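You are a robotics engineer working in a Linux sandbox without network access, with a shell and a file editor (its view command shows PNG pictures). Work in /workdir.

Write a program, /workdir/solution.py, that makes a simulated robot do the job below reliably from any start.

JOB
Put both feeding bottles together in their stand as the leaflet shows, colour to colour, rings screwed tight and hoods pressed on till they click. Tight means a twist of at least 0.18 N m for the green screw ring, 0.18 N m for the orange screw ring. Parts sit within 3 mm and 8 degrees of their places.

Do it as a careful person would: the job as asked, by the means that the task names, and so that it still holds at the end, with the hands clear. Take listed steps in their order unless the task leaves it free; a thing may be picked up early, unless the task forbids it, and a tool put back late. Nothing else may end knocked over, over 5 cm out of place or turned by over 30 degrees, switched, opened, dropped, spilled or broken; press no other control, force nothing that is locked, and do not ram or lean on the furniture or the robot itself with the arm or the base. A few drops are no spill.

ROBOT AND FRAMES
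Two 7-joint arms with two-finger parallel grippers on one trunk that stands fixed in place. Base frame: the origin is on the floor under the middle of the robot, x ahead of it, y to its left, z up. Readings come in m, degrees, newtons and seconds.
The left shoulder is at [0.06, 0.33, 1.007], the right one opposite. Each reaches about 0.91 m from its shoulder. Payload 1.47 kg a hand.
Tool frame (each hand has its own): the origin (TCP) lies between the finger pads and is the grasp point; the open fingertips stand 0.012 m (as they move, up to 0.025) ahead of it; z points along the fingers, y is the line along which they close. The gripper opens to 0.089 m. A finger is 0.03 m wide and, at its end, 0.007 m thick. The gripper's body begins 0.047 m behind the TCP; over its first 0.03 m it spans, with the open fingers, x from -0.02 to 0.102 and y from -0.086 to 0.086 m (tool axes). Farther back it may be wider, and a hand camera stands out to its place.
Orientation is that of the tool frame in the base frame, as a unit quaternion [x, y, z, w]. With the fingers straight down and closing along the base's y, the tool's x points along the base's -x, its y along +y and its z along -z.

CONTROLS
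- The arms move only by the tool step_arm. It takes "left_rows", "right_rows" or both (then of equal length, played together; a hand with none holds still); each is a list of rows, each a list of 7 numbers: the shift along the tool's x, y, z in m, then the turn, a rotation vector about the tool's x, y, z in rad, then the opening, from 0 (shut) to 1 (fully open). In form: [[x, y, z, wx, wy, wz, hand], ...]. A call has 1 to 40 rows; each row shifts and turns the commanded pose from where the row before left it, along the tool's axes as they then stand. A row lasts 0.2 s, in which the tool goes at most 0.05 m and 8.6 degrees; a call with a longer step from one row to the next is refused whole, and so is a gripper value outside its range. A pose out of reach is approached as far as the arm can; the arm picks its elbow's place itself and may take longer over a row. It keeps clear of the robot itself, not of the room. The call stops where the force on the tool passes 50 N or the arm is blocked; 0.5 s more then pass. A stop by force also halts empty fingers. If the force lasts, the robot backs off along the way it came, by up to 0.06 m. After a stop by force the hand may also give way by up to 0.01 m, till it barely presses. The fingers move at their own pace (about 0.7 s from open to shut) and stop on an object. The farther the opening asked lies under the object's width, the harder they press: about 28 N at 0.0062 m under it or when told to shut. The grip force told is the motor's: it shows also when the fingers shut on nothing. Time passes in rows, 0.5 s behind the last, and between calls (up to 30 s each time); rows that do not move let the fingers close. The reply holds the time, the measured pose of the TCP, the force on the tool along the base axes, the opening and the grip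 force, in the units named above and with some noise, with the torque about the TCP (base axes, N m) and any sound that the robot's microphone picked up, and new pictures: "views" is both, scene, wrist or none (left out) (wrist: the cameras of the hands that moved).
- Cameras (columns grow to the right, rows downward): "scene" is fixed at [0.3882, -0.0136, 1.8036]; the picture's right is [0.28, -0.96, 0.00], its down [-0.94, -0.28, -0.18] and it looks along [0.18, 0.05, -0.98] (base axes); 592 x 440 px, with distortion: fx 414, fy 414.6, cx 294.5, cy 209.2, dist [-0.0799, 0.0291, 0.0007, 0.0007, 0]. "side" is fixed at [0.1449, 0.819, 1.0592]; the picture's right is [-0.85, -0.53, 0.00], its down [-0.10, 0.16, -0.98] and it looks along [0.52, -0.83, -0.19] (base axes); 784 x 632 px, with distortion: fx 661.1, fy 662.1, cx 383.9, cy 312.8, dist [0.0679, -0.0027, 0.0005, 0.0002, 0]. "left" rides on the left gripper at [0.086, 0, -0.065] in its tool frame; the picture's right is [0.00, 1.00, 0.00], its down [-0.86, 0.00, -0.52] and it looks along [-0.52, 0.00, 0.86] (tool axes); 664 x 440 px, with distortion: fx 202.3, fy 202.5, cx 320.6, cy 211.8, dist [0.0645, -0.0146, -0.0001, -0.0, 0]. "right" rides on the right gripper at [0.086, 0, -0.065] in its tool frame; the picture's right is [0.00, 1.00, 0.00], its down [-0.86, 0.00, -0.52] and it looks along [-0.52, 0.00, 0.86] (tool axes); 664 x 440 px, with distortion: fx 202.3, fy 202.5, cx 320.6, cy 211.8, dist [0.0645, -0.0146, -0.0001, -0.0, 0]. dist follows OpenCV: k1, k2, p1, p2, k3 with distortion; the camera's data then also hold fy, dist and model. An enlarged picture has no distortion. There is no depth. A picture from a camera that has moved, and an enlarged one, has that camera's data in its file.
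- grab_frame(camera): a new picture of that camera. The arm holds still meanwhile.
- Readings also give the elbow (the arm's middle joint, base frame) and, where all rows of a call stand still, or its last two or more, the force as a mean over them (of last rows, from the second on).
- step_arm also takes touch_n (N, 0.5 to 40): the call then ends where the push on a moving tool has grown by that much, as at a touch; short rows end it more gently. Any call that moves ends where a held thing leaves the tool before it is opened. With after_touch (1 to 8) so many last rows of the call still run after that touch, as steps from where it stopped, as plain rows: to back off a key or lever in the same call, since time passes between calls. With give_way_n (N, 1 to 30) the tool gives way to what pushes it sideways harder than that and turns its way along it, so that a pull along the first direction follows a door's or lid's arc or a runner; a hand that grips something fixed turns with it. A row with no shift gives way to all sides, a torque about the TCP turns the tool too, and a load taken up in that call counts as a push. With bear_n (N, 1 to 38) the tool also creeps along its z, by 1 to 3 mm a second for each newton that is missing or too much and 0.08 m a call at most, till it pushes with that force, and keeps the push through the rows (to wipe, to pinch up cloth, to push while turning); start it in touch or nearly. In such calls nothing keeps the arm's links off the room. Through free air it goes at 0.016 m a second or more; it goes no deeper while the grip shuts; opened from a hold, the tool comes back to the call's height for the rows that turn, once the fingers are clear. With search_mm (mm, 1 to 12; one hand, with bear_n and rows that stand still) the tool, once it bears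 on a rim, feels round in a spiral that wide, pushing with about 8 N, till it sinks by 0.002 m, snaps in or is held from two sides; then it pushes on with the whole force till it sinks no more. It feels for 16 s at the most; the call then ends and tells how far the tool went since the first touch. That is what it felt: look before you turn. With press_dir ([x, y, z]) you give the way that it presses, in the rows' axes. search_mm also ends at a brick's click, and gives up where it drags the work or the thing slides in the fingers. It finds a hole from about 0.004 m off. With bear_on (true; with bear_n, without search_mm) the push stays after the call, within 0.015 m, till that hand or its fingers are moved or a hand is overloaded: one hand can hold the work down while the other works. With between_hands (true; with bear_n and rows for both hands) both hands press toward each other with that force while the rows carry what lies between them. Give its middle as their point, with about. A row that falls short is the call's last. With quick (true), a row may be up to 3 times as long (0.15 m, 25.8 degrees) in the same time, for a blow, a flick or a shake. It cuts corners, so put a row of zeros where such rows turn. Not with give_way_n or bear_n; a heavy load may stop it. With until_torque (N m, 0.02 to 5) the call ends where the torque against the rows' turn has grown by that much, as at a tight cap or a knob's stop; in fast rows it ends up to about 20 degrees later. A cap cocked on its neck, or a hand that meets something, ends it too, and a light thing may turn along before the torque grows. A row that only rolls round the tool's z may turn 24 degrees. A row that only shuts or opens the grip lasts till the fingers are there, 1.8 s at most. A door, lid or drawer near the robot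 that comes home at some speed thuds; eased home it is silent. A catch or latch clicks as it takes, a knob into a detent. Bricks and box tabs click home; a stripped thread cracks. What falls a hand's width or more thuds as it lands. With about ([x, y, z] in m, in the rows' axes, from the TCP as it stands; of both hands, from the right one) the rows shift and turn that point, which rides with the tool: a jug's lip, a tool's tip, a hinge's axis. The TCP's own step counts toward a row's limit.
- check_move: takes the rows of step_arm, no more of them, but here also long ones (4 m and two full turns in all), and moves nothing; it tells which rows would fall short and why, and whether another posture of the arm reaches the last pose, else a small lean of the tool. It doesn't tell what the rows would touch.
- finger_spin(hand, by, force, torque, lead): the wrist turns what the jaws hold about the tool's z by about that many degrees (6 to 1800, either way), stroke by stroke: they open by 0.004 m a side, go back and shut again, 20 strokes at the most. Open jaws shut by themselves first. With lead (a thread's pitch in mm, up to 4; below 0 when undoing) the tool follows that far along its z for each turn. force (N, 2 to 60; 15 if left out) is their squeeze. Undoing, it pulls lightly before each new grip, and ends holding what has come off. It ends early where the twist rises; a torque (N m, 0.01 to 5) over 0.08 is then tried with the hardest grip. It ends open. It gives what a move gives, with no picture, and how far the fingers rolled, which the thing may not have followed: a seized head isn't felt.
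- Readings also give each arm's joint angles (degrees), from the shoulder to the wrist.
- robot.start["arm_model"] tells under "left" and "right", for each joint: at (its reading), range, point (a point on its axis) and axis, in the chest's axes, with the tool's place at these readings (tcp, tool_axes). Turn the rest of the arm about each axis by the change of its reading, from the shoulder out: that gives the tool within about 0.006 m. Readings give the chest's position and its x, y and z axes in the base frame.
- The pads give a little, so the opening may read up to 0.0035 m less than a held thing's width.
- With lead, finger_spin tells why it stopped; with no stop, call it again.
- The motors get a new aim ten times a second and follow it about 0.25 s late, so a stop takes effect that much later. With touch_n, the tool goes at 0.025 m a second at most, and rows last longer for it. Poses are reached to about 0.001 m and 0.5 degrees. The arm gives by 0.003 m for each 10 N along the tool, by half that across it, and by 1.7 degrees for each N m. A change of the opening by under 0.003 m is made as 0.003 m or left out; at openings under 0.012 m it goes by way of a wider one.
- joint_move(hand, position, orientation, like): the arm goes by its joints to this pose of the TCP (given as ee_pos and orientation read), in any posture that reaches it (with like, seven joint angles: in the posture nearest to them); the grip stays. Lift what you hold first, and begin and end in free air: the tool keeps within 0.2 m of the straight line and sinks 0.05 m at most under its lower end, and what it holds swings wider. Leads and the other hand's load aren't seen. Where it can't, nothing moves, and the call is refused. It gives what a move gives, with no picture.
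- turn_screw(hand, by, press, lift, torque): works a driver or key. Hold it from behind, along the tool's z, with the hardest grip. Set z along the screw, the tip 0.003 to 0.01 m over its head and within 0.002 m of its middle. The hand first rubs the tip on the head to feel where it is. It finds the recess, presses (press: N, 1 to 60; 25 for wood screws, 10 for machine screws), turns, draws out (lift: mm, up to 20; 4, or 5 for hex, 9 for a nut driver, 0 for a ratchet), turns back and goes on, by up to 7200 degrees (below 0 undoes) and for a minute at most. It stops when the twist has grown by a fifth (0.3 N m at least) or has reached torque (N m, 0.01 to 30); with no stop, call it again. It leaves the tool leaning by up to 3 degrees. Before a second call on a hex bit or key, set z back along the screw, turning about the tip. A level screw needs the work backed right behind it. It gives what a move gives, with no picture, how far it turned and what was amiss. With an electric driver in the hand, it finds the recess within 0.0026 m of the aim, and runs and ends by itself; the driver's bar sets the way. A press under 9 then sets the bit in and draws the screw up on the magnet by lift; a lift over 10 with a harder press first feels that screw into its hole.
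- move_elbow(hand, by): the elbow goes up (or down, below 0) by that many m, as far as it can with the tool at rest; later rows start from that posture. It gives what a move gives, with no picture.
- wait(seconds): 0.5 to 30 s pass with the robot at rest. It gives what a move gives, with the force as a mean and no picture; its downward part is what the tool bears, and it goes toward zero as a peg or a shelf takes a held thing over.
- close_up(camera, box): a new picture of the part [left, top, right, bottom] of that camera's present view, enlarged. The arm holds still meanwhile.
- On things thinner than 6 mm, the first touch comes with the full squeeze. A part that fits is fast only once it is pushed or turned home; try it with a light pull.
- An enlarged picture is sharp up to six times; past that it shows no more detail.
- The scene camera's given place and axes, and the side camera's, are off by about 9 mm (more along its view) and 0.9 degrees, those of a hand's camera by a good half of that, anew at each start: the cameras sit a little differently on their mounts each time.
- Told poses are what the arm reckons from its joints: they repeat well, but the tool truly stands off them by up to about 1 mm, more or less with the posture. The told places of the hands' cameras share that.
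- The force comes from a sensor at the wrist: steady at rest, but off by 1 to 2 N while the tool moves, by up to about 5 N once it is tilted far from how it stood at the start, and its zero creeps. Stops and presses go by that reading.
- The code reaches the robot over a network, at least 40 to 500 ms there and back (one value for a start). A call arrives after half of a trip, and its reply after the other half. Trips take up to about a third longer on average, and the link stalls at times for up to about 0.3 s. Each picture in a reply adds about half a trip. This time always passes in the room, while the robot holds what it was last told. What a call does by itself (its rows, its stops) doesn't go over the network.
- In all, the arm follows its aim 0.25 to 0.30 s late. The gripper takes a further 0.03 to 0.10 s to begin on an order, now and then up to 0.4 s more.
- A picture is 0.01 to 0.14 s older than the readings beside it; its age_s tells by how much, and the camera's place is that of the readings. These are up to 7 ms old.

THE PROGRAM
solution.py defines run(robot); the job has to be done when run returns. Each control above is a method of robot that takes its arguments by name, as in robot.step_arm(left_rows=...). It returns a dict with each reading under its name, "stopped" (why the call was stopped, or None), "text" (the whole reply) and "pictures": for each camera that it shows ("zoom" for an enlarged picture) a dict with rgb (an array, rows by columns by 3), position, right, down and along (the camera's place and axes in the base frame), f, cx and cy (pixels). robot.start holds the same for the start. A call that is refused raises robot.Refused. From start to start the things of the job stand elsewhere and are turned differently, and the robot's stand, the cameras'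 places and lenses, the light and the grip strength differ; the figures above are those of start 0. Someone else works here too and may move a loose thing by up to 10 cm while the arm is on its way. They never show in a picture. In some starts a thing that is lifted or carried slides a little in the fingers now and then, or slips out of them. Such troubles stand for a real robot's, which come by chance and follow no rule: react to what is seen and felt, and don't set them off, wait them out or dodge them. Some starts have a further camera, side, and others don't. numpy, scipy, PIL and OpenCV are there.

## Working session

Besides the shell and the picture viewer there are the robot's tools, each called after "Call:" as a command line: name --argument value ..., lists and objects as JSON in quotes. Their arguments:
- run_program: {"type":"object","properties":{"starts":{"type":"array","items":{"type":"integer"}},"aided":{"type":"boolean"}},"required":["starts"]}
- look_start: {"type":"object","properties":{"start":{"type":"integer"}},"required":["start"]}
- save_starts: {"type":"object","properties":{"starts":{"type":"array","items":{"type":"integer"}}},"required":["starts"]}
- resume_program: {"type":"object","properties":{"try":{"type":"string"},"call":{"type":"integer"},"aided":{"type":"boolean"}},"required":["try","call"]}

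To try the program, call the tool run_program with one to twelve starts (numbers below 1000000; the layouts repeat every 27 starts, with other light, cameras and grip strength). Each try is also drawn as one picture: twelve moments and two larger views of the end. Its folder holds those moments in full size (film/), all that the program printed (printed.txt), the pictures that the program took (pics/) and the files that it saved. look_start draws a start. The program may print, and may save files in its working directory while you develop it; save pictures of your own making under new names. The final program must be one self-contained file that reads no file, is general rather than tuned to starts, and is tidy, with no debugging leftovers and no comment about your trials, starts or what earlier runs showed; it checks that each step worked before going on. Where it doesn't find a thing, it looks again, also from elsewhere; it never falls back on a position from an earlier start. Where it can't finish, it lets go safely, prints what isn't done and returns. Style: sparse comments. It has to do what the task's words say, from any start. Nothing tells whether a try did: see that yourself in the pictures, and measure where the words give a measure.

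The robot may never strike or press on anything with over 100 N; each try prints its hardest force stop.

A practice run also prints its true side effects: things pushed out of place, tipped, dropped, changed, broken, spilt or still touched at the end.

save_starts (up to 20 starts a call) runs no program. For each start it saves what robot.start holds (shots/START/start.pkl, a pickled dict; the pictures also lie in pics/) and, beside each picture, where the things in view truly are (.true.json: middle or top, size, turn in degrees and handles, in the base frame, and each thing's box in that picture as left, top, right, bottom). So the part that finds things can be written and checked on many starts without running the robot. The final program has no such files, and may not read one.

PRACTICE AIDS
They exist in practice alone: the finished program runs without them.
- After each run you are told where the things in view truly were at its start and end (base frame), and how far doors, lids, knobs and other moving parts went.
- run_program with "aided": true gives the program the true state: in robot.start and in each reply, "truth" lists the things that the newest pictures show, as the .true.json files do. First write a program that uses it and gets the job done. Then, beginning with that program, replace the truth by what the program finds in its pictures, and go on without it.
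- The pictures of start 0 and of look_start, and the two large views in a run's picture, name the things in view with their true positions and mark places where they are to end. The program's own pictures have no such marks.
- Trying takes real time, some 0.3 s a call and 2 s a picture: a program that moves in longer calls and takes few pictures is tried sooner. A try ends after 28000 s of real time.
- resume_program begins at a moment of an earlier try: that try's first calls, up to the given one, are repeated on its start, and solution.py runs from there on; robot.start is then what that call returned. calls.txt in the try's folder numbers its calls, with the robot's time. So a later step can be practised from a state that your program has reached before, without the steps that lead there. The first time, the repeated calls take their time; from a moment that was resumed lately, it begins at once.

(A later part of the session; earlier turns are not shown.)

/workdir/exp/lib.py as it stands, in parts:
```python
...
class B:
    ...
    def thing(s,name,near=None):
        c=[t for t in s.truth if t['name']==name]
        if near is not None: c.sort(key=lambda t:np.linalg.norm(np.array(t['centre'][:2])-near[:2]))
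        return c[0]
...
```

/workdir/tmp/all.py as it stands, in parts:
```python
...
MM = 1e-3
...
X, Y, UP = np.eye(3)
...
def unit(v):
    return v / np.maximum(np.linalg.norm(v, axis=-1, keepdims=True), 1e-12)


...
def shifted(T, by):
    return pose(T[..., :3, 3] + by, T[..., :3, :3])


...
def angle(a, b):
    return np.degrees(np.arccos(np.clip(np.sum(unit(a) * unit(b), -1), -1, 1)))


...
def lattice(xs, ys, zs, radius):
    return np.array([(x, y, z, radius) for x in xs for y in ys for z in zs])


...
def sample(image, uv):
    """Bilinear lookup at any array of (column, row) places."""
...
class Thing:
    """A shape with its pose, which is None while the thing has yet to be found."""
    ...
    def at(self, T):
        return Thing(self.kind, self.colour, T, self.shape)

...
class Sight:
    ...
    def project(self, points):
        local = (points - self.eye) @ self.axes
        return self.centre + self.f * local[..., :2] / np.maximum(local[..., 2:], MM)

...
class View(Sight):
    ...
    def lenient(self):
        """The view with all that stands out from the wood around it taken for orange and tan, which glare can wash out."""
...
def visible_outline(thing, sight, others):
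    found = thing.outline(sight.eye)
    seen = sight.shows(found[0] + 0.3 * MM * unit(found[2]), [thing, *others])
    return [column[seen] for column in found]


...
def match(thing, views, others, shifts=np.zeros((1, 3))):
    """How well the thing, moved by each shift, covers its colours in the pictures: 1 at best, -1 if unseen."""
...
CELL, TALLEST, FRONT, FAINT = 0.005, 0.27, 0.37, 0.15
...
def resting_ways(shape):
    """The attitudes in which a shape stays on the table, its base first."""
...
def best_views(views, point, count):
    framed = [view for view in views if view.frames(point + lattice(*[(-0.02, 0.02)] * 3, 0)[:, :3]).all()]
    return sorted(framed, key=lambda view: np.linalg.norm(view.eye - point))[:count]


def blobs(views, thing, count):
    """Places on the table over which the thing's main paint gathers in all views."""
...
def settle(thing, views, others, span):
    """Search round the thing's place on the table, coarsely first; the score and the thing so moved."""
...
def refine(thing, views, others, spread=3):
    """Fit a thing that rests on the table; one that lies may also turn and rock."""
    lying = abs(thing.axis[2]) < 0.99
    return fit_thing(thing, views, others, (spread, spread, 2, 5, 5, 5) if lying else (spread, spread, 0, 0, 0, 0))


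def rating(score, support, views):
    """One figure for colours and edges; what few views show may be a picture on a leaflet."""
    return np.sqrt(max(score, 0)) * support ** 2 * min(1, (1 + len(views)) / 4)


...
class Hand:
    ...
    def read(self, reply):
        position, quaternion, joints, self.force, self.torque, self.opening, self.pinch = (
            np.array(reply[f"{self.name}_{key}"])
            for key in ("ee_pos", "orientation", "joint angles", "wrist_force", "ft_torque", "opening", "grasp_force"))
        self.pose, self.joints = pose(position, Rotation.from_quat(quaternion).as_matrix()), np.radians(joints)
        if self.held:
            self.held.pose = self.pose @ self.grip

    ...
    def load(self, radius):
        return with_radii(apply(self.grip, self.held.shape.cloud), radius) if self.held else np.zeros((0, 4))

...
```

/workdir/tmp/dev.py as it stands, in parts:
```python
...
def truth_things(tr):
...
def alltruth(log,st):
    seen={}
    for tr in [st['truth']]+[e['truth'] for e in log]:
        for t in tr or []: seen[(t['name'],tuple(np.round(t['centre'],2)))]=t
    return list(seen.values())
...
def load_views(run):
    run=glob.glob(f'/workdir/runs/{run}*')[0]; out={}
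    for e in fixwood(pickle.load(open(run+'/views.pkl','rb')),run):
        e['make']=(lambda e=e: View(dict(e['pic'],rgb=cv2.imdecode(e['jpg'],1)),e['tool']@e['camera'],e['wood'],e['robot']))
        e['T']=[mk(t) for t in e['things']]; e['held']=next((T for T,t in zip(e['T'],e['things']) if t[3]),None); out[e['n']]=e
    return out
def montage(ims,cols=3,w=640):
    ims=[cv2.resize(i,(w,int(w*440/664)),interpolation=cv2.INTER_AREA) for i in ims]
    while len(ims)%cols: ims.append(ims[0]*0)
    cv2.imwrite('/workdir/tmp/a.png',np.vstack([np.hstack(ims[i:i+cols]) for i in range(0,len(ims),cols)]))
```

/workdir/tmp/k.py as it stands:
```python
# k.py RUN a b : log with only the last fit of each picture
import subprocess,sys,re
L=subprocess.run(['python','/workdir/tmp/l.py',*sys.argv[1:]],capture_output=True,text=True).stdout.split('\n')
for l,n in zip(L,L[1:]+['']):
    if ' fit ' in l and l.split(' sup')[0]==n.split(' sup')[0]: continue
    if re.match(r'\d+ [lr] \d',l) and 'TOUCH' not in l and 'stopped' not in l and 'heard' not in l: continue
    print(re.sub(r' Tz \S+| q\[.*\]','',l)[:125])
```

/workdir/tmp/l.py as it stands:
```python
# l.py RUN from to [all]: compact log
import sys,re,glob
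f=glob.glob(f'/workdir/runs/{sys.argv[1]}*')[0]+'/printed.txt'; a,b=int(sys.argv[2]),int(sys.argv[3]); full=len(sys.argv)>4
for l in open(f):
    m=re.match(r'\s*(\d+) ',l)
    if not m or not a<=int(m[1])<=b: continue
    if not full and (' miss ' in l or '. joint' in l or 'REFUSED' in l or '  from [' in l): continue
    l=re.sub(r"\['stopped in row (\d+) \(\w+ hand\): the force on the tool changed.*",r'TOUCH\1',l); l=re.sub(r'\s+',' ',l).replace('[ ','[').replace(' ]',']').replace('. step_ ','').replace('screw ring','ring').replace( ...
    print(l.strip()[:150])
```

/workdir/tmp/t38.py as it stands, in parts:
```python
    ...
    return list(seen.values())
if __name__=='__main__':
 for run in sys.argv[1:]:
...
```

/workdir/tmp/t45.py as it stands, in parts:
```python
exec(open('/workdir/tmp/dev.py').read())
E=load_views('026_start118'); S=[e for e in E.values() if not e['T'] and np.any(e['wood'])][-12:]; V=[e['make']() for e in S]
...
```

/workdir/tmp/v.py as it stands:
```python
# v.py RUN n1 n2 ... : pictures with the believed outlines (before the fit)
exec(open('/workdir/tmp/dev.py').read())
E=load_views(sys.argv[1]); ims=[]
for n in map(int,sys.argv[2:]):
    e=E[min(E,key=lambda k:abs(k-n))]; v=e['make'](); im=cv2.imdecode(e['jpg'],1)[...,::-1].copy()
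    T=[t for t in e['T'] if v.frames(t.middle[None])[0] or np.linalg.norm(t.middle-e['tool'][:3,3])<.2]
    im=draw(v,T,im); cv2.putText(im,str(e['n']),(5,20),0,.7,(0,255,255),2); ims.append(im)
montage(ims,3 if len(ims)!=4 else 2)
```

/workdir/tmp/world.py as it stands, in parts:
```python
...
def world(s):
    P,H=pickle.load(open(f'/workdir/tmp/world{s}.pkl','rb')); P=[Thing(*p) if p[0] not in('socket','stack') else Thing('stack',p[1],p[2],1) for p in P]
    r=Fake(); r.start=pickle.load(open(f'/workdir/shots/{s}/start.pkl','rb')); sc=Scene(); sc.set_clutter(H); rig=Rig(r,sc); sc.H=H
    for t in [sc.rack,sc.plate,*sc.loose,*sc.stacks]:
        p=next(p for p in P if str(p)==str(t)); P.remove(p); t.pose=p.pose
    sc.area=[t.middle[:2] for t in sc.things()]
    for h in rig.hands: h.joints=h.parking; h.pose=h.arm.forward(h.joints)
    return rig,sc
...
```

View /workdir/tmp/a.png

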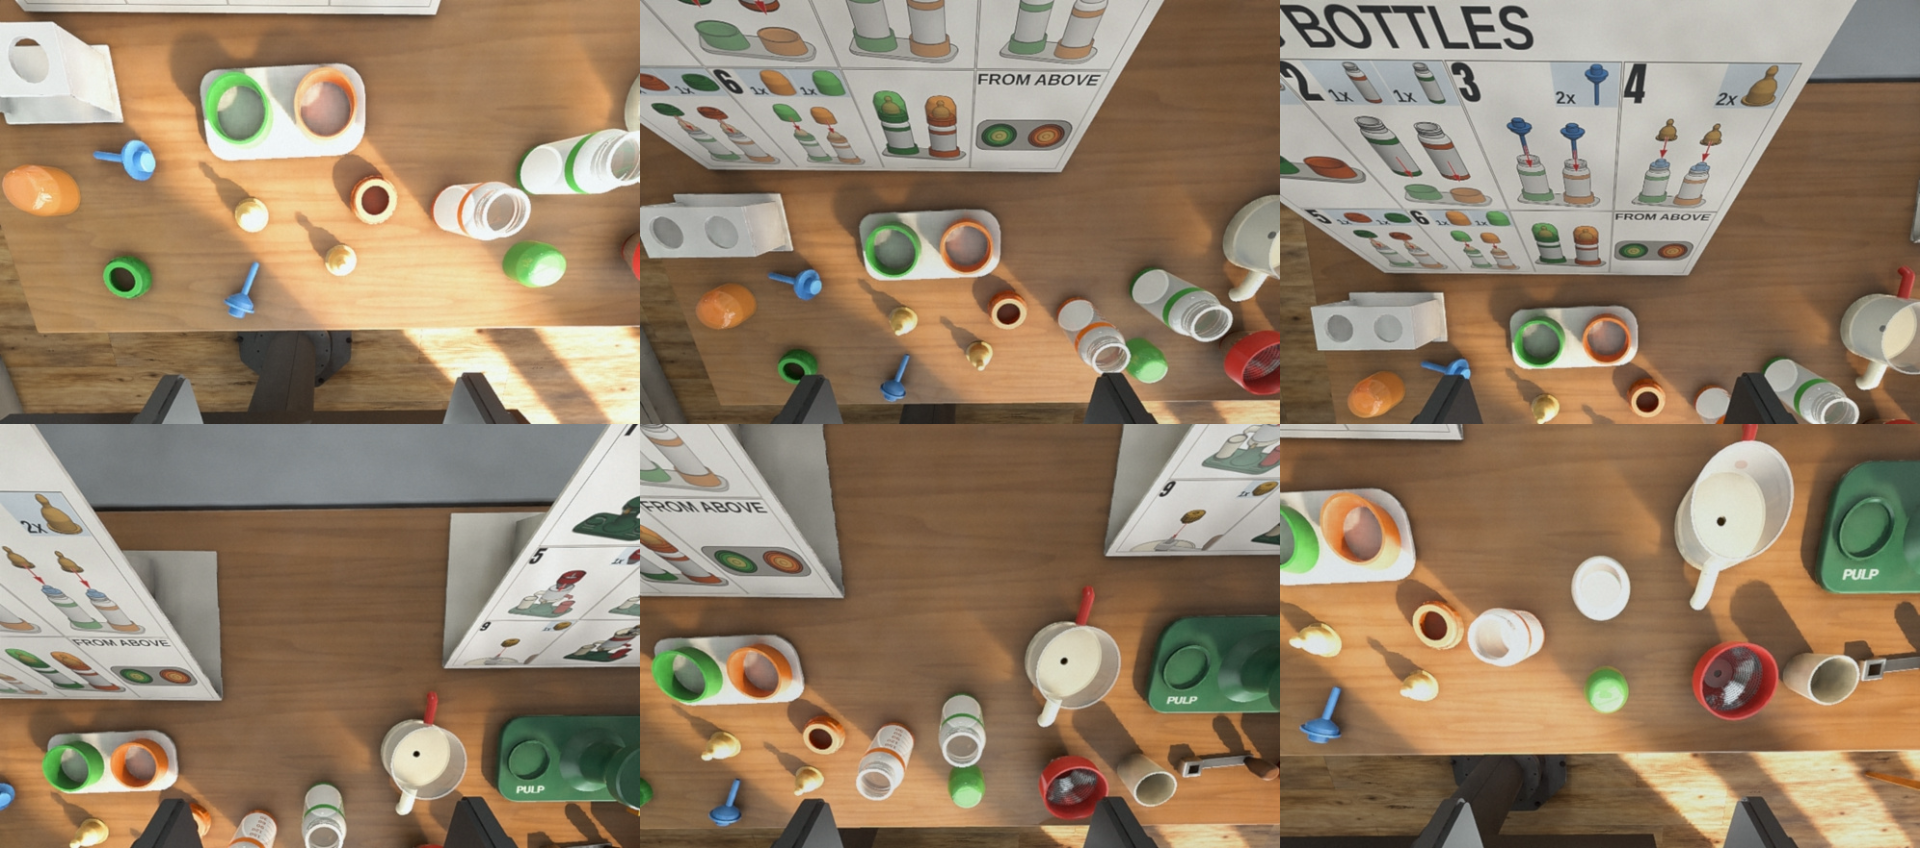

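```bash
cd /workdir && cat tmp/t40.py; cat > tmp/t50.py <<'EOF'
# t50.py RUN kind colour: zoomed crops + paints round the true place
exec(open('/workdir/tmp/world.py').read())
COL=dict(blue=(255,0,0),green=(0,255,0),orange=(0,120,255),tan=(0,255,255))
def paintim(v):
    C=dict(COL,wood=(40,70,100),white=(255,255,255)); return np.clip(sum(v.paints[k][...,None]*np.array(C[k]) for k in v.paints),0,255).astype('u1')
E=load_views(sys.argv[1]); S=[]
for e in E.values():
    if e['T']: break
    S.append(e)
S=[e for e in S if np.any(e['wood'])][-12:]
TT=truth_things(alltruth([dict(truth=e['truth']) for e in S],dict(truth=None)))
V=[e['make']() for e in S]; L=[v.lenient() for v in V]
t=[t for t in TT if str(t)==sys.argv[2]][0]; known=[x for x in TT if x is not t and x.kind not in('vent tube','plate')]
for W in (V,L):
    near=best_views(W,t.middle,4); f,s=refine(t,near,known); m=match(f,near,known)[0]; print('score',m,'support',s,'rating',rating(m,s,near),len(near))
    print([np.round(b[:2],2) for b in blobs(W,t,10)], t.foot)
rows=[]
for v,l in zip(best_views(V,t.middle,6),best_views(L,t.middle,6)):
    u=v.project(t.middle).astype(int); c=lambda im:cv2.resize(cv2.getRectSubPix(im,(100,100),u.astype(float).tolist()),(250,250))
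    rows.append(np.vstack([c(v.image[...,::-1].astype('u1')),c(paintim(v)),c((l.paints['orange'][...,None]*np.ones(3)*255).astype('u1'))]))
cv2.imwrite('/workdir/tmp/a.png',np.hstack(rows))
EOF
python3 tmp/t50.py 027_start125 "orange screw ring"
```

```text
# colour-blind search for the orange and tan parts: ratings of true and false places
exec(open('/workdir/tmp/world.py').read())
_s=sightings; LOG=[]
def sightings(thing,*a):
    r=_s(thing,*a); LOG.extend(r); return r
def odd(v,mode):
    im=v.image; bg=cv2.medianBlur(im.astype('u1'),101).astype('f4'); d=np.log(im+8)-np.log(bg+8)
    o=ramp(d[...,0],.06,.2) if mode==0 else np.maximum(ramp(d[...,0],.06,.2),ramp(d[...,0]-d[...,2],.12,.3))
    return (o*(1-v.paints['green'])*(1-v.paints['blue'])*(1-v.paints['white'])).astype('f4')
for run in sys.argv[1:]:
    E=load_views(run); S=[]
    for e in E.values():
        if e['T']: break
        S.append(e)
    S=[e for e in S if np.any(e['wood'])][-12:]
    TT=truth_things(alltruth([dict(truth=e['truth']) for e in S],dict(truth=None))); V=[e['make']() for e in S]
    W=[t for t in TT if t.colour=='tan' or (t.colour=='orange' and t.kind in('screw ring','hood'))]; known=[t for t in TT if t not in W and t.kind not in('vent tube','plate')]
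    for mode in (None,0,1):
        if mode is not None:
            for v in V: v.paints['orange']=v.paints['tan']=odd(v,mode)
        LOG.clear(); want=[Thing(t.kind,t.colour) for t in W]; locate(want,V,known,upright=True)
        true=[max([r for r,t in LOG if str(t)==str(w) and np.linalg.norm(t.middle-w.middle)<.01],default=0) for w in W]
        false=collections.defaultdict(float)
        for r,t in LOG:
            if all(np.linalg.norm((x.middle-t.middle)[:2])>.03 for x in TT): false[t.kind[-4:]]=max(false[t.kind[-4:]],r)
        print(run[-3:] if mode is None else '|',' '.join('%s%.2f'%(w.kind[0],r) for w,r in sorted(zip(W,true),key=lambda p:p[0].kind)),'F',' '.join('%s%.2f'%(k[0],r) for k,r in false.items() if r>.12),end=' ' if mode!=1 else '\n',flush=True)
score -0.2334106402584356 support 0.8590909090909091 rating 0.0 4
[array([0.55, 0.22]), array([ 0.53, -0.65]), array([ 0.69, -0.57]), array([ 0.52, -0.52]), array([ 0.58, -0.59]), array([ 0.53, -0.69]), array([ 0.7 , -0.02]), array([ 0.39, -0.68]), array([ 0.56, -0.17]), array([ 0.31, -0.8 ])] [ 0.53 -0.17  0.74]
score 0.22064028973081506 support 0.8638426626323752 rating 0.3505191154650308 4
[array([0.55, 0.22]), array([ 0.54, -0.7 ]), array([0.38, 0.27]), array([0.95, 0.32]), array([0.38, 0.19]), array([ 0.25, -0.28]), array([0.55, 0.05]), array([ 0.45, -0.6 ]), array([0.25, 0.29]), array([ 0.64, -0.4 ])] [ 0.53 -0.17  0.74]
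```

View /workdir/tmp/a.png

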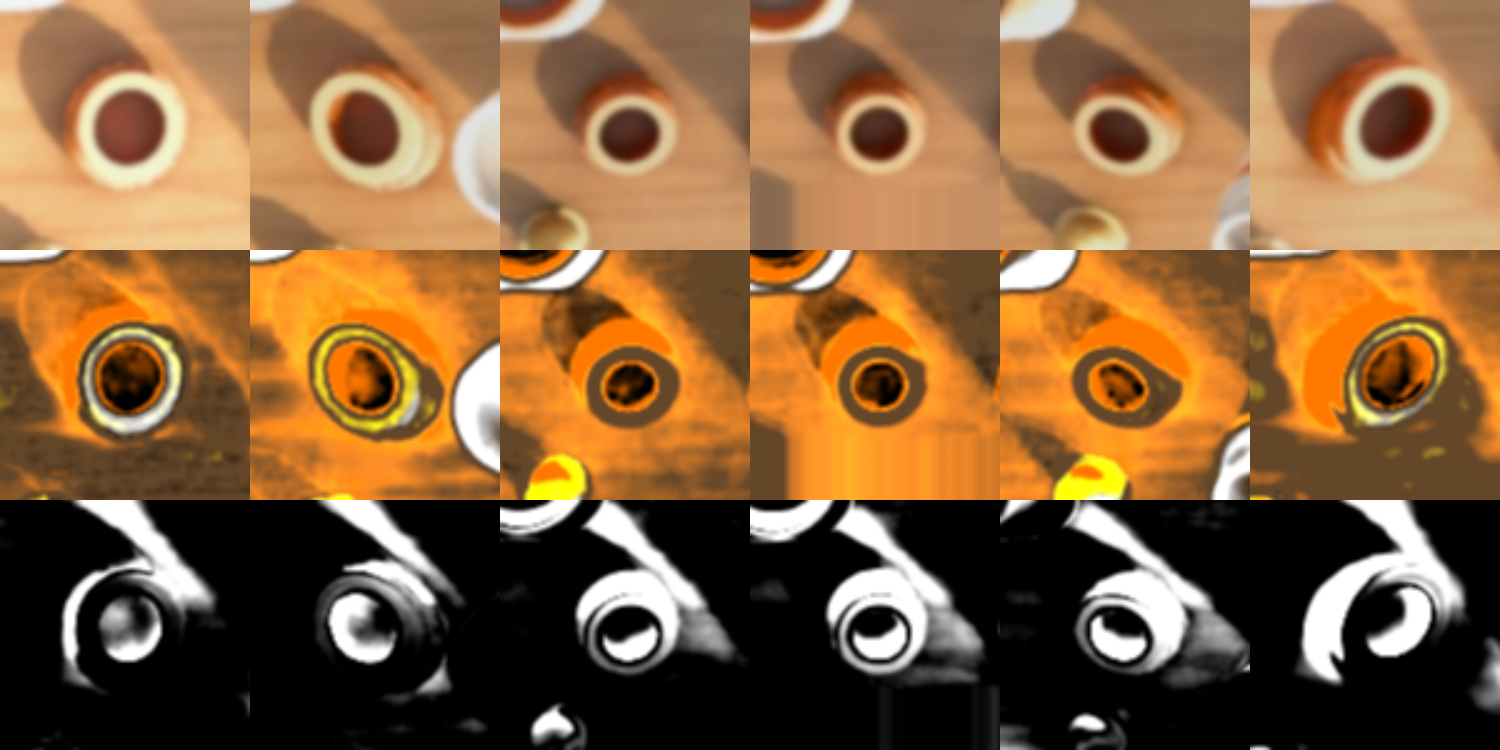

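```bash
cd /workdir && for r in 123 127 129; do echo == $r; grep -n "TROUBLE\|orange screw ring \[\|> survey" runs/027_start$r/printed.txt | cut -c1-150 | head; done; ls runs/027_start123/pics | head -30; python3 - <<'EOF'
exec(open('/workdir/tmp/dev.py').read())
ims=[]
for r in sorted(glob.glob('/workdir/runs/02[4567]_start*')):
    if not os.path.exists(r+'/views.pkl'): continue
    E=pickle.load(open(r+'/views.pkl','rb')); e=[e for e in E if e['hand']=='right'][1]
    im=cv2.imdecode(e['jpg'],1)[...,::-1].copy(); cv2.putText(im,r.split('start')[1],(5,50),0,2,(0,0,255),4); ims.append(im)
montage(ims,6,320); print(len(ims))
EOF
```

```text
== 123
1:  0 > survey
== 127
1:  0 > survey
36: 62  orange screw ring [ 520. -239.  751.] err [ 0.7 -0.6  0.5] tilt 0.0/0
43: 62  !! TROUBLE no bottle for the green stack is to be seen
45: 62 > survey
69:102  orange screw ring [ 520. -238.  751.] err [ 0.6 -0.2  0.5] tilt 0.0/0
402:309   !! TROUBLE the fingers did not close on the orange screw ring
414:315   !! TROUBLE the orange screw ring is not where it was
418:316 > survey
435:356  orange screw ring [ 497. -329.  751.] err [ 1.2 -0.9  0.5] tilt 0.0/0
== 129
1:  0 > survey
33: 58  orange screw ring [ 494. -198.  750.] err [4.  2.  0.5] tilt 180.0/0
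384:268    !! TROUBLE the orange screw ring is not where it was
388:269 > survey
405:309  orange screw ring [ 494. -199.  750.] err [3.9 0.8 0.5] tilt 180.0/0
417:313    !! TROUBLE the orange screw ring is not where it was
421:314 > survey
438:354  orange screw ring [ 490. -199.  750.] err [0.3 1.3 0.5] tilt 0.0/0
000_left.json
000_left.png
000_right.json
000_right.png
000_scene.json
000_scene.png
000_side.json
000_side.png
011_zoom.json
011_zoom.png
014_zoom.json
014_zoom.png
017_zoom.json
017_zoom.png
021_zoom.json
021_zoom.png
025_zoom.json
025_zoom.png
028_zoom.json
028_zoom.png
032_zoom.json
032_zoom.png
035_zoom.json
035_zoom.png
039_zoom.json
039_zoom.png
046_zoom.json
046_zoom.png
049_zoom.json
049_zoom.png
29
```

View /workdir/tmp/a.png

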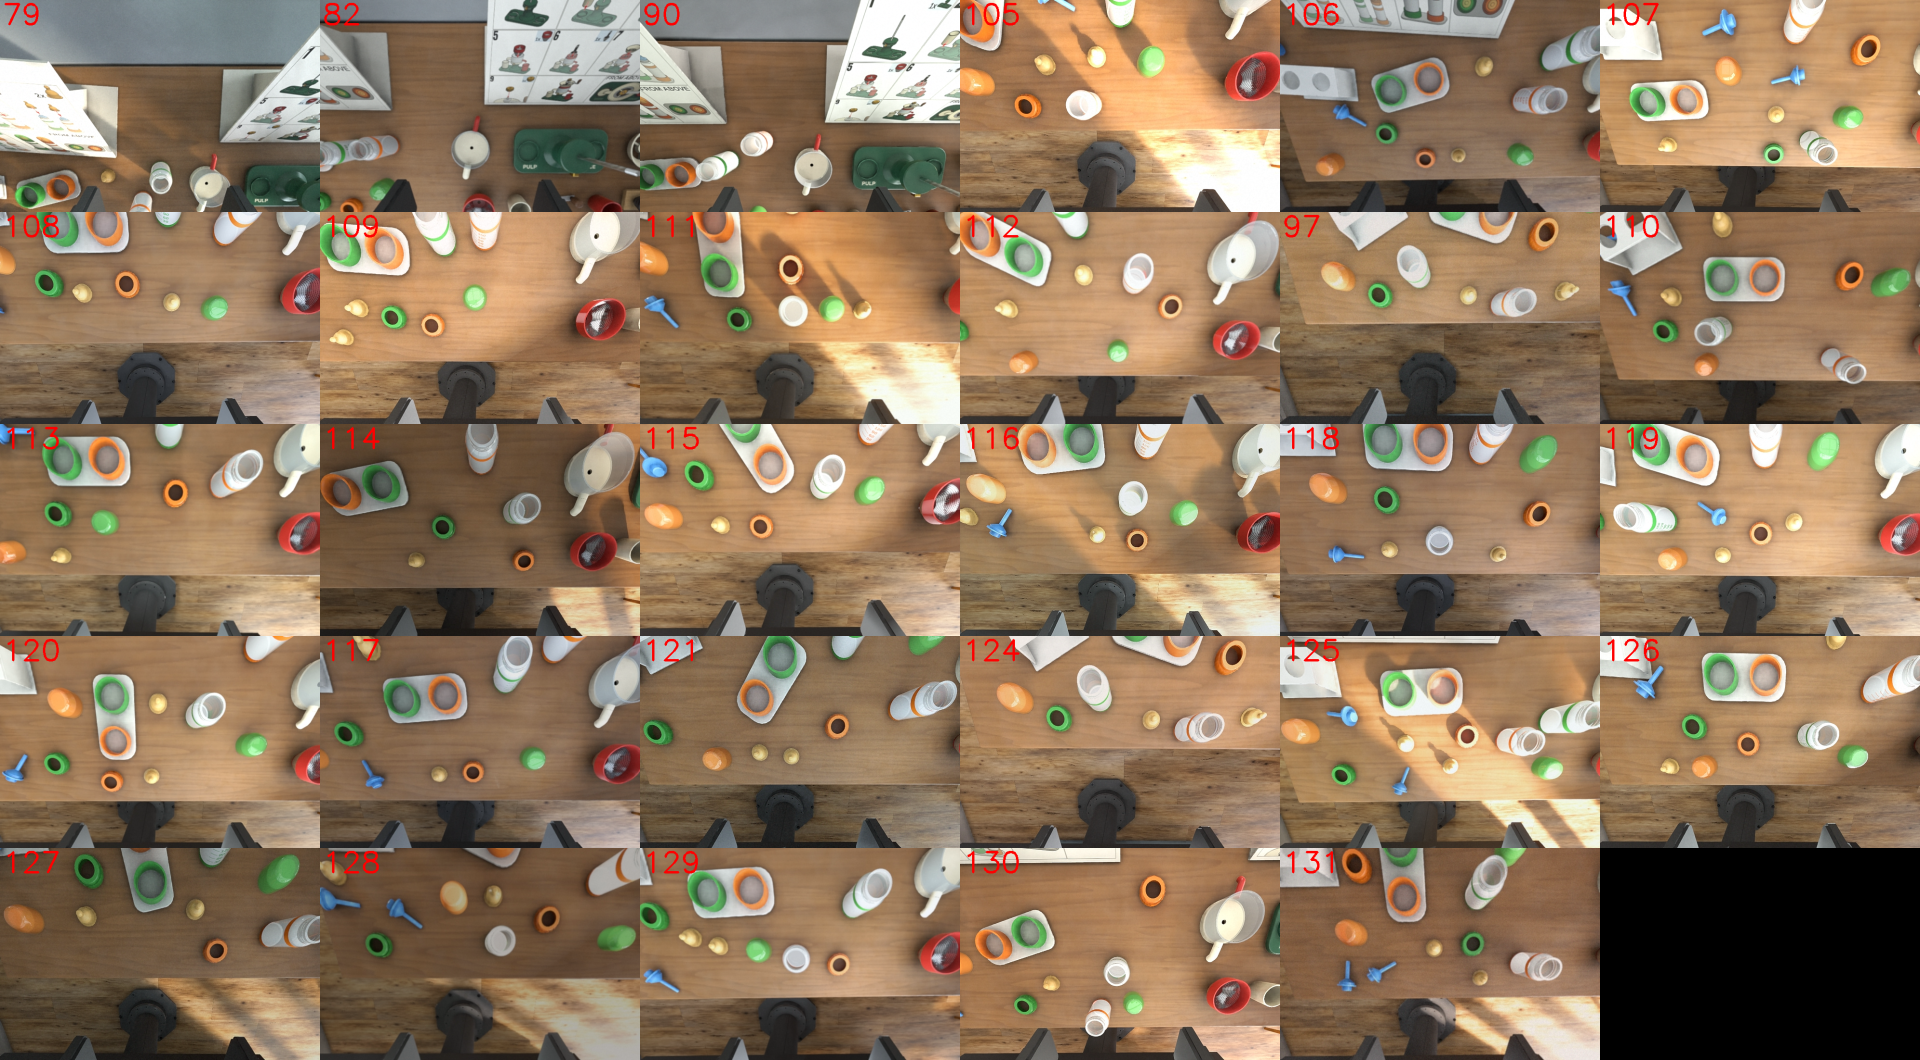

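```bash
cd /workdir && cat tmp/world.py; ls runs/*/views.pkl | tr '\n' ' ' | sed 's/runs\///g; s/\/views.pkl//g'; cat > tmp/t51.py <<'EOF'
# candidates (colour blobs + edge sweep) with several scores -> tmp/cand/RUN.pkl
exec(open('/workdir/tmp/world.py').read())
def first(run):
    E=load_views(run); S=[]
    for e in E.values():
        if e['T']: break
        S.append(e)
    S=[e for e in S if np.any(e['wood'])][-12:]
    return [e['make']() for e in S],truth_things(alltruth([dict(truth=e['truth']) for e in S],dict(truth=None)))
def tensor(v):
    if not hasattr(v,'ten'):
        L=np.log(v.image+20); gx=cv2.Sobel(L,-1,1,0,scale=1/8); gy=cv2.Sobel(L,-1,0,1,scale=1/8)
        a=(gx*gx-gy*gy).sum(-1); b=2*(gx*gy).sum(-1); m=np.hypot(a,b)
        v.ten=(np.dstack([a,b])/(m+0.03**2)[...,None]).astype('f4')
    return v.ten
def edge(thing,v,others,shifts=np.zeros((1,3)),step=1):
    p,t,s,_=[c[::step] for c in visible_outline(thing,v,others)]
    if len(p)==0: return np.zeros(len(shifts)),0
    d=unit(v.project(p+1e-4*unit(t))-v.project(p)); w=-np.column_stack([d[:,0]**2-d[:,1]**2,2*d[:,0]*d[:,1]])
    return np.sum(sample(tensor(v),v.project(p+shifts[:,None]))*w,(1,2)),len(p)
def sweep(views,thing,count):
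    st=np.arange(-15,15)*2*MM; shifts=lattice(st,st,[0],0)[:,:3]; out=[]
    for c in lattice(np.arange(.36,.95,.06),np.arange(-.54,.55,.06),[0],0)[:,:3]:
        t=thing.at(shifted(thing.pose,c)); near=best_views(views,t.middle,3)
        if len(near)<2: continue
        r=[edge(t,v,[],shifts,2) for v in near]; sc=sum(x[0] for x in r)/max(sum(x[1] for x in r),1)
        out.append((sc.max(),c+shifts[sc.argmax()]))
    return sorted(out,key=merit,reverse=True)[:count]
if __name__=='__main__':
  os.makedirs('/workdir/tmp/cand',exist_ok=True)
  for run in sys.argv[1:]:
    V,TT=first(run); rows=[]; t0=time.time()
    for kind,col in (('screw ring','orange'),('hood','orange'),('teat','tan'),('screw ring','green'),('hood','green'),('bottle','green'),('bottle','orange')):
        th=Thing(kind,col); mine=[t for t in TT if str(t)==str(th)]; known=[t for t in TT if t.kind in('rack','socket')]
        def add(src,t,rank=0):
            near=best_views(V,t.middle,4)
            if not near: return
            t,s=refine(t,near,known); r=[edge(t,v,known) for v in near]; e=sum(x[0][0] for x in r)/max(sum(x[1] for x in r),1)
            d=[np.linalg.norm((x.middle-t.middle)[:2]) for x in TT]; k=int(np.argmin(d))
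            rows.append(dict(run=run,what=str(th),src=src,rank=rank,c=match(t,near,known)[0],s=s,e=e,n=len(near),tilt=angle(t.axis,UP),pos=t.middle,on=str(TT[k]) if d[k]<.03 else '',d=d[k]))
        for t in mine: add('truth',t)
        ways=resting_ways(th.shape)
        if col!='green' and kind!='bottle' :
            for k,(sc,c) in enumerate(sweep(V,th.at(ways[0]),10)): add('sweep',th.at(shifted(ways[0],c)),k)
            for way in ways:
                for k,b in enumerate(blobs(V,th.at(way),10)):
                    t=th.at(shifted(way,b)); near=best_views(V,t.middle,4)
                    if near:
                        sc,t=settle(t,near,known,.018)
                        if sc>FAINT: add('blob',t,k)
    pickle.dump(rows,open(f'/workdir/tmp/cand/{run}.pkl','wb')); print(run,len(rows),'%.0fs'%(time.time()-t0),flush=True)
EOF
timeout 500 python3 tmp/t51.py 027_start125 027_start129; python3 - <<'EOF'
import pickle,numpy as np
for r in ('027_start125','027_start129'):
    for x in pickle.load(open(f'/workdir/tmp/cand/{r}.pkl','rb')):
        if x['src']=='truth' or (x['e']>.3 and x['what']=='orange screw ring'): print(x['what'],x['src'],x['rank'],'c %.2f s %.2f e %.2f'%(x['c'],x['s'],x['e']),x['n'],'%.0f'%x['tilt'],x['on'],'%.3f'%x['d'])
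EOF
```

```text
exec(open('/workdir/tmp/dev.py').read())
class Fake:
    Refused=KeyError
def world(s):
    P,H=pickle.load(open(f'/workdir/tmp/world{s}.pkl','rb')); P=[Thing(*p) if p[0] not in('socket','stack') else Thing('stack',p[1],p[2],1) for p in P]
    r=Fake(); r.start=pickle.load(open(f'/workdir/shots/{s}/start.pkl','rb')); sc=Scene(); sc.set_clutter(H); rig=Rig(r,sc); sc.H=H
    for t in [sc.rack,sc.plate,*sc.loose,*sc.stacks]:
        p=next(p for p in P if str(p)==str(t)); P.remove(p); t.pose=p.pose
    sc.area=[t.middle[:2] for t in sc.things()]
    for h in rig.hands: h.joints=h.parking; h.pose=h.arm.forward(h.joints)
    return rig,sc
def put(sc,p,stack):
    sc.loose.remove(p); stack.shape=Pile(*stack.shape.layers,p.at(pose(SEATS[p.kind]*UP)))
def desc(p):
    z=p.grip[:3,2]; return '%s%s w%.0f t%d c%.0f'%(p.hand.name[0],'S'*p.slant,p.grasp.width/MM,round(angle(z,-UP)*np.sign(p.grip[2,0]+1e-9)),p.cost) if np.isfinite(p.cost) else '-'
COL=dict(green=(0,170,0),orange=(0,130,255),blue=(255,60,0),tan=(120,190,220),white=(150,150,150))
def topmap(sc,centre,half,px,extra=()):
    k=px/(2*half[1]); h=int(2*half[0]*k)
    r,c=np.mgrid[:h,:px]; P=np.stack([centre[0]+half[0]-r/k,centre[1]+half[1]-c/k],-1)
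    H=ndimage.map_coordinates(sc.H,np.moveaxis((P-GRID[0,0,:2])/CELL,-1,0),order=0)
    im=np.dstack([255-np.clip(H*700+(H>0)*40,0,255)]*2+[255-np.clip(H*300,0,255)]).astype('u1')
    uv=lambda p: np.rint(np.c_[(centre[1]+half[1]-p[:,1])*k,(centre[0]+half[0]-p[:,0])*k]).astype(np.int32)
    for t in sc.things():
        if t.kind=='vent tube':
            for z in np.arange(0,.075,.002):
                rr=np.interp(z,(0,.044,.054,.0589,.059,.062,.0621,.075),(3.5,3.5,16,16,20.5,20.5,10,10))*MM
                a=np.linspace(0,6.3,20); cv2.fillConvexPoly(im,cv2.convexHull(uv(apply(t.pose,np.c_[rr*np.cos(a),rr*np.sin(a),0*a+z]))),COL['blue'])
        elif t.kind=='rack':
            for m,hh in zip(t.shape.middles,t.shape.halves): cv2.polylines(im,[cv2.convexHull(uv(apply(t.pose,m+hh*lattice((-1,1),(-1,1),(-1,1),0)[:,:3])))],True,(0,0,0),1)
        else: cv2.fillConvexPoly(im,cv2.convexHull(uv(apply(t.pose,t.shape.cloud))),COL[t.colour]); cv2.putText(im,{'screw ring':'r','stack':'','plate':''}.get(t.kind,t.kind[0]),(uv(t.middle[None])[0]+(-3,3)).tolist(),0,.35,(0,0,0))
    for S in extra:
        for u,s in zip(uv(S[:,:3]),S): cv2.circle(im,u.tolist(),int(s[3]*k),(200,0,200),1)
    return cv2.copyMakeBorder(im,1,1,1,1,0)
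def grid(ims,cols):
    while len(ims)%cols: ims.append(ims[0]*0)
    cv2.imwrite('/workdir/tmp/a.png',np.vstack([np.hstack(ims[i:i+cols]) for i in range(0,len(ims),cols)]))
020_start9 021_start54 021_start55 021_start56 021_start58 021_start60 021_start9 022_start54 022_start55 022_start56 022_start57 022_start58 022_start59 022_start60 022_start61 022_start62 022_start9 023_start66 023_start67 023_start68 023_start69 023_start70 023_start71 023_start72 023_start73 023_start74 023_start75 023_start76 023_start77 024_start79 024_start82 024_start90 025_start105 025_start106 025_start107 025_start108 025_start109 025_start111 025_start112 025_start97 026_start110 026_start113 026_start114 026_start115 026_start116 026_start118 026_start119 026_start120 027_start117 027_start121 027_start124 027_start125 027_start126 027_start127 027_start128 027_start129 027_start130 027_start131 027_start125 112 31s
027_start129 80 29s
orange screw ring truth 0 c -0.23 s 0.86 e 0.84 4 0 orange screw ring 0.001
orange screw ring sweep 0 c 0.02 s 0.89 e 0.89 4 0 green screw ring 0.001
orange screw ring sweep 1 c -0.23 s 0.86 e 0.84 4 0 orange screw ring 0.001
orange screw ring sweep 2 c 0.03 s 0.45 e 0.57 4 0 orange socket 0.001
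orange screw ring sweep 3 c 0.02 s 0.43 e 0.59 4 0 green screw ring 0.008
orange screw ring sweep 4 c 0.02 s 0.44 e 0.58 4 0 green socket 0.001
orange screw ring sweep 5 c 0.06 s 0.37 e 0.55 4 0 orange socket 0.009
orange screw ring sweep 6 c 0.02 s 0.33 e 0.51 4 0 green socket 0.012
orange screw ring sweep 7 c 0.02 s 0.36 e 0.44 4 0 green socket 0.009
orange screw ring sweep 8 c 0.02 s 0.40 e 0.32 4 0 green hood 0.004
orange screw ring sweep 9 c 0.44 s 0.59 e 0.32 4 0 orange hood 0.002
orange screw ring blob 0 c 0.44 s 0.59 e 0.32 4 0 orange hood 0.002
orange screw ring blob 3 c 0.33 s 0.46 e 0.32 3 86  0.307
orange screw ring blob 9 c 0.33 s 0.38 e 0.44 4 90  0.081
orange screw ring blob 0 c 0.41 s 0.53 e 0.45 4 180 orange hood 0.002
orange hood truth 0 c 0.76 s 0.90 e 0.87 4 0 orange hood 0.002
tan teat truth 0 c 0.59 s 0.71 e 0.53 4 0 tan teat 0.001
tan teat truth 0 c 0.44 s 0.73 e 0.52 4 0 tan teat 0.001
green screw ring truth 0 c 0.87 s 0.90 e 0.89 4 0 green screw ring 0.001
green hood truth 0 c 0.69 s 0.77 e 0.78 4 0 green hood 0.001
green bottle truth 0 c 0.76 s 0.83 e 0.84 4 0 green bottle 0.001
orange bottle truth 0 c 0.62 s 0.82 e 0.81 4 0 orange bottle 0.000
orange screw ring truth 0 c 0.31 s 0.85 e 0.86 4 0 orange screw ring 0.001
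orange screw ring sweep 0 c 0.02 s 0.90 e 0.94 4 0 green screw ring 0.004
orange screw ring sweep 1 c 0.31 s 0.85 e 0.86 4 0 orange screw ring 0.001
orange screw ring sweep 2 c 0.02 s 0.40 e 0.59 4 0 green socket 0.007
orange screw ring sweep 3 c 0.02 s 0.45 e 0.65 4 0 green socket 0.001
orange screw ring sweep 4 c 0.10 s 0.32 e 0.59 4 0 orange socket 0.004
orange screw ring sweep 5 c 0.02 s 0.33 e 0.38 4 0 green socket 0.014
orange screw ring sweep 6 c 0.40 s 0.59 e 0.45 4 0 orange hood 0.004
orange screw ring sweep 7 c 0.02 s 0.38 e 0.50 3 0  0.336
orange screw ring sweep 8 c 0.02 s 0.24 e 0.49 2 0  0.334
orange screw ring sweep 9 c 0.29 s 0.54 e 0.43 4 0 orange hood 0.011
orange screw ring blob 0 c 0.40 s 0.58 e 0.44 4 0 orange hood 0.004
orange screw ring blob 1 c 0.42 s 0.48 e 0.56 4 0 orange screw ring 0.008
orange screw ring blob 0 c 0.36 s 0.59 e 0.46 4 180 orange hood 0.002
orange screw ring blob 1 c 0.34 s 0.59 e 0.65 4 180 orange screw ring 0.004
orange hood truth 0 c 0.73 s 0.92 e 0.88 4 0 orange hood 0.003
tan teat truth 0 c 0.79 s 0.69 e 0.53 4 0 tan teat 0.001
tan teat truth 0 c 0.93 s 0.87 e 0.72 4 0 tan teat 0.004
green screw ring truth 0 c 0.93 s 0.88 e 0.94 4 0 green screw ring 0.004
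green hood truth 0 c 0.91 s 0.61 e 0.80 4 0 green hood 0.001
green bottle truth 0 c 0.79 s 0.84 e 0.86 4 0 green bottle 0.001
orange bottle truth 0 c 0.63 s 0.71 e 0.71 4 0 orange bottle 0.001
```

```bash
cd /workdir && (ls -d runs/02[3-7]_start*/views.pkl | cut -d/ -f2 | grep -v "start125\|start129" | xargs -n 4 -P 2 python3 tmp/t51.py > tmp/t51.out 2>&1 &) ; grep -n "TROUBLE\|> survey\|> pick\|> put\|> reloc" runs/027_start128/printed.txt | cut -c1-150 | head -50
```

```text
1:  0 > survey
43: 61  > pick right tilt 15 cost 7 w54 q[21, 0, 0, 125, -2, 41, 8] green bottle
93: 86  > pick right tilt 15 cost 5 w54 q[-4, 17, 0, 103, 1, 45, -5] orange bottle
143:111  > pick right tilt 80 cost 19 w21 q[36, 46, 0, 61, 2, 68, -16] blue vent tube
203:138  > pick left tilt 80 cost 20 w21 q[14, 23, -3, 96, -5, 61, 97] blue vent tube
256:167  > pick right tilt 30 cost 10 w31 q[21, 15, -3, 122, -4, 13, 7] tan teat
266:176   !! TROUBLE the tan teat is not where it was
270:177 > survey
296:217  > pick right tilt 30 cost 10 w31 q[43, 56, -3, 55, -5, 40, 15] tan teat
351:246  > pick right tilt 15 cost 5 w31 q[20, 10, -1, 121, -2, 34, 6] tan teat
362:255   !! TROUBLE the fingers did not close on the tan teat
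369:257  > pick right tilt 15 cost 5 w31 q[22, 10, -1, 121, -9, 36, 27] tan teat
374:261   !! TROUBLE the tan teat is not where it was
378:262 > survey
403:302  > relocate tan teat orange stack right tilt 135 cost 18 w31 q[-1, 18, -2, 110, -8, 33, 25]
404:302   > pick right tilt 135 cost 18 w31 q[-1, 18, -2, 110, -8, 33, 25] tan teat
440:314    !! TROUBLE the tan teat is not seen in the fingers
445:315  > put_down right orange stack
474:323  > relocate tan teat orange stack right tilt 120 cost 16 w31 q[21, 11, 0, 115, -1, 46, 7]
475:323   > pick right tilt 120 cost 16 w31 q[21, 11, 0, 115, -1, 46, 7] tan teat
502:335   > put_down right orange stack
514:343  !! TROUBLE no hand can bring the tan teat to the stand
518:344 > survey
543:384  > relocate tan teat orange stack right tilt 105 cost 17 w31 q[26, 25, -1, 94, -13, 72, 9]
544:384   > pick right tilt 105 cost 17 w31 q[26, 25, -1, 94, -13, 72, 9] tan teat
570:396   > put_down right orange stack
582:404  !! TROUBLE no hand can bring the tan teat to the stand
588:406  > relocate tan teat orange stack left tilt 135 cost 19 w31 q[38, 40, 4, 78, 7, 42, -24]
589:406   > pick left tilt 135 cost 19 w31 q[38, 40, 4, 78, 7, 42, -24] tan teat
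595:412    !! TROUBLE the tan teat is not where it was
599:413 > survey
623:451  > relocate tan teat orange stack left tilt -120 cost 17 w31 q[40, 44, 3, 63, -6, 71, -112]
624:451   > pick left tilt -120 cost 17 w31 q[40, 44, 3, 63, -6, 71, -112] tan teat
652:465   > put_down left orange stack
673:473  !! TROUBLE no hand can bring the tan teat to the stand
678:474  > relocate tan teat orange stack left tilt 105 cost 18 w31 q[23, 38, 3, 74, -8, 62, -136]
679:474   > pick left tilt 105 cost 18 w31 q[23, 38, 3, 74, -8, 62, -136] tan teat
705:486   > put_down left orange stack
735:494  !! TROUBLE no hand can bring the tan teat to the stand
```

```bash
cd /workdir && python3 tmp/l.py 027_start128 246 262 | cut -c1-160; python3 tmp/k.py 027_start128 300 345; python3 tmp/v.py 027_start128 251 253 261 307 309 314
```

```text
246 fit teat sup 1.00 n 102 mv [-0. 1.3 2.] 0.5 err [0. 1.8 2.] tilt 0.5/0
246 rating 0.48 score 0.92
246 > add teat orange stack
246 > pick right tilt 15 cost 5 w31 q[20, 10, -1, 121, -2, 34, 6] teat
247 r 2 [769.3 -66.8 987.6] F [1.1 -0.1 -0.5] Tz 0.05 op 40.0 0.1
250 fit teat sup 0.95 n 100 mv [-0.1 -0.7 0.] 0.0 err [0.4 1.1 0.] tilt 0.0/0
251 r 17 [576.1 -151.2 820.2] F [0.5 -0.1 -0.2] Tz 0.00 op 40.0 0.0
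252 fit teat sup 0.92 n 88 mv [-0.2 -0.6 0.] 0.0 err [0.2 0.5 0.] tilt 0.0/0
253 r 1 [576.9 -151.8 820.8] F [0.8 -0.3 -0.6] Tz 0.01 op 40.0 0.2
254 r 17 [576.4 -151.6 772.] F [0.9 -0.3 -0.5] Tz 0.02 op 40.0 0.0
255 r 2 [576.3 -151.6 772.2] F [0.8 -0.2 -0.2] Tz 0.01 op 36.8 0.6
255 !! TROUBLE the fingers did not close on the teat
255 > recover
256 r 10 [576.3 -151.4 821.] F [0.6 -0.1 -0.4] Tz 0.01 op 28.4 2.3
257 r 15 [576. -151.2 967.5] F [0.8 0. -0.5] Tz 0.00 op 28.4 2.5
257 > add teat orange stack
257 > pick right tilt 15 cost 5 w31 q[22, 10, -1, 121, -9, 36, 27] teat
258 r 2 [576.2 -151.2 967.3] F [0.9 -0.2 -0.8] Tz 0.01 op 40.9 0.2 ['heard: thud']
261 fit teat sup 0.00 n 98 mv [0.1 -0. 0.] 0.0 err [-95.6 224.5 8.] tilt 0.0/116
261 fit teat sup 0.00 n 87 mv [-0. 0.1 0.] 0.0 err [-115.8 204.6 8.] tilt 0.0/116
261 !! TROUBLE the teat is not where it was
261 > recover
262 r 7 [576.8 -150.9 966.5] F [0.8 -0.6 -0.5] Tz 0.02 op 40.9 0.1
262 > survey
302 white rack [751. 129. 774.]
302 white plate [754. -110. 744.] err [0.2 0.7 -13.] tilt 0.0/0
302 teat [673. -373. 752.] err [-0.2 3.1 -0.6] tilt 115.7/116
302 green ring [533. 128. 751.] err [0.9 -1.3 0.5] tilt 0.0/0
302 orange ring [591. -263. 751.] err [-0. 2.7 0.5] tilt 0.0/0
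302 green hood [551. -426. 765.] err [-0.5 3.6 -0.] tilt 0.0/0
302 orange hood [629. -54. 765.] err [0.3 3.4 -0.] tilt 0.0/0
302 green stack [770. -69. 827.] err [-0.5 -1.2 0.] tilt 0.0/0
302 orange stack [738. -151. 811.] err [0.9 2.6 0.] tilt 0.0/0
302 > add teat orange stack
302 > relocate teat orange stack right tilt 135 cost 18 w31
302 > pick right tilt 135 cost 18 w31 teat
306 fit teat sup 0.91 n 101 mv [1.3 -1.8 1.2] 1.6 err [1.1 1.4 0.6] tilt 117.0/116
308 fit teat sup 0.78 n 104 mv [-0.2 -0.1 0.3] 0.6 err [0.3 1.1 0.9] tilt 116.5/116
314 fit teat sup 0.42 n 71 mv [-0.2 0.1 0.1] 0.7 err [-6.9 4.6 -7.3] tilt 129.5/114
314 !! TROUBLE the teat is not seen in the fingers
314 > recover
315 > add teat orange stack
315 > put_down right orange stack
318 fit teat sup 0.38 n 79 mv [-0.2 0.1 0.] 0.0 err [-12.4 -1. -13.] tilt 122.0/110
320 r 31 [556.6 -141. 781.8] F [1.2 -0.8 -0.2] op 28.7 16.2 TOUCH31
323 > relocate teat orange stack right tilt 120 cost 16 w31
323 > pick right tilt 120 cost 16 w31 teat
327 fit teat sup 0.92 n 105 mv [0.5 0.1 0.8] 2.5 err [0.6 1.9 1.] tilt 115.3/114
329 fit teat sup 0.83 n 75 mv [0.7 -0.6 0.9] 1.9 err [1.4 1.3 1.9] tilt 113.5/114
335 fit teat sup 0.64 n 66 mv [-0.3 -0. 0.1] 0.5 err [7.2 1.8 13.] tilt 140.1/108
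335 > put_down right orange stack
338 fit teat sup 0.91 n 43 mv [0. 0.1 -0.3] 2.0 err [-2.4 -0.2 -5.4] tilt 110.9/108
343 !! TROUBLE no hand can bring the teat to the stand
343 > recover
344 > survey
```

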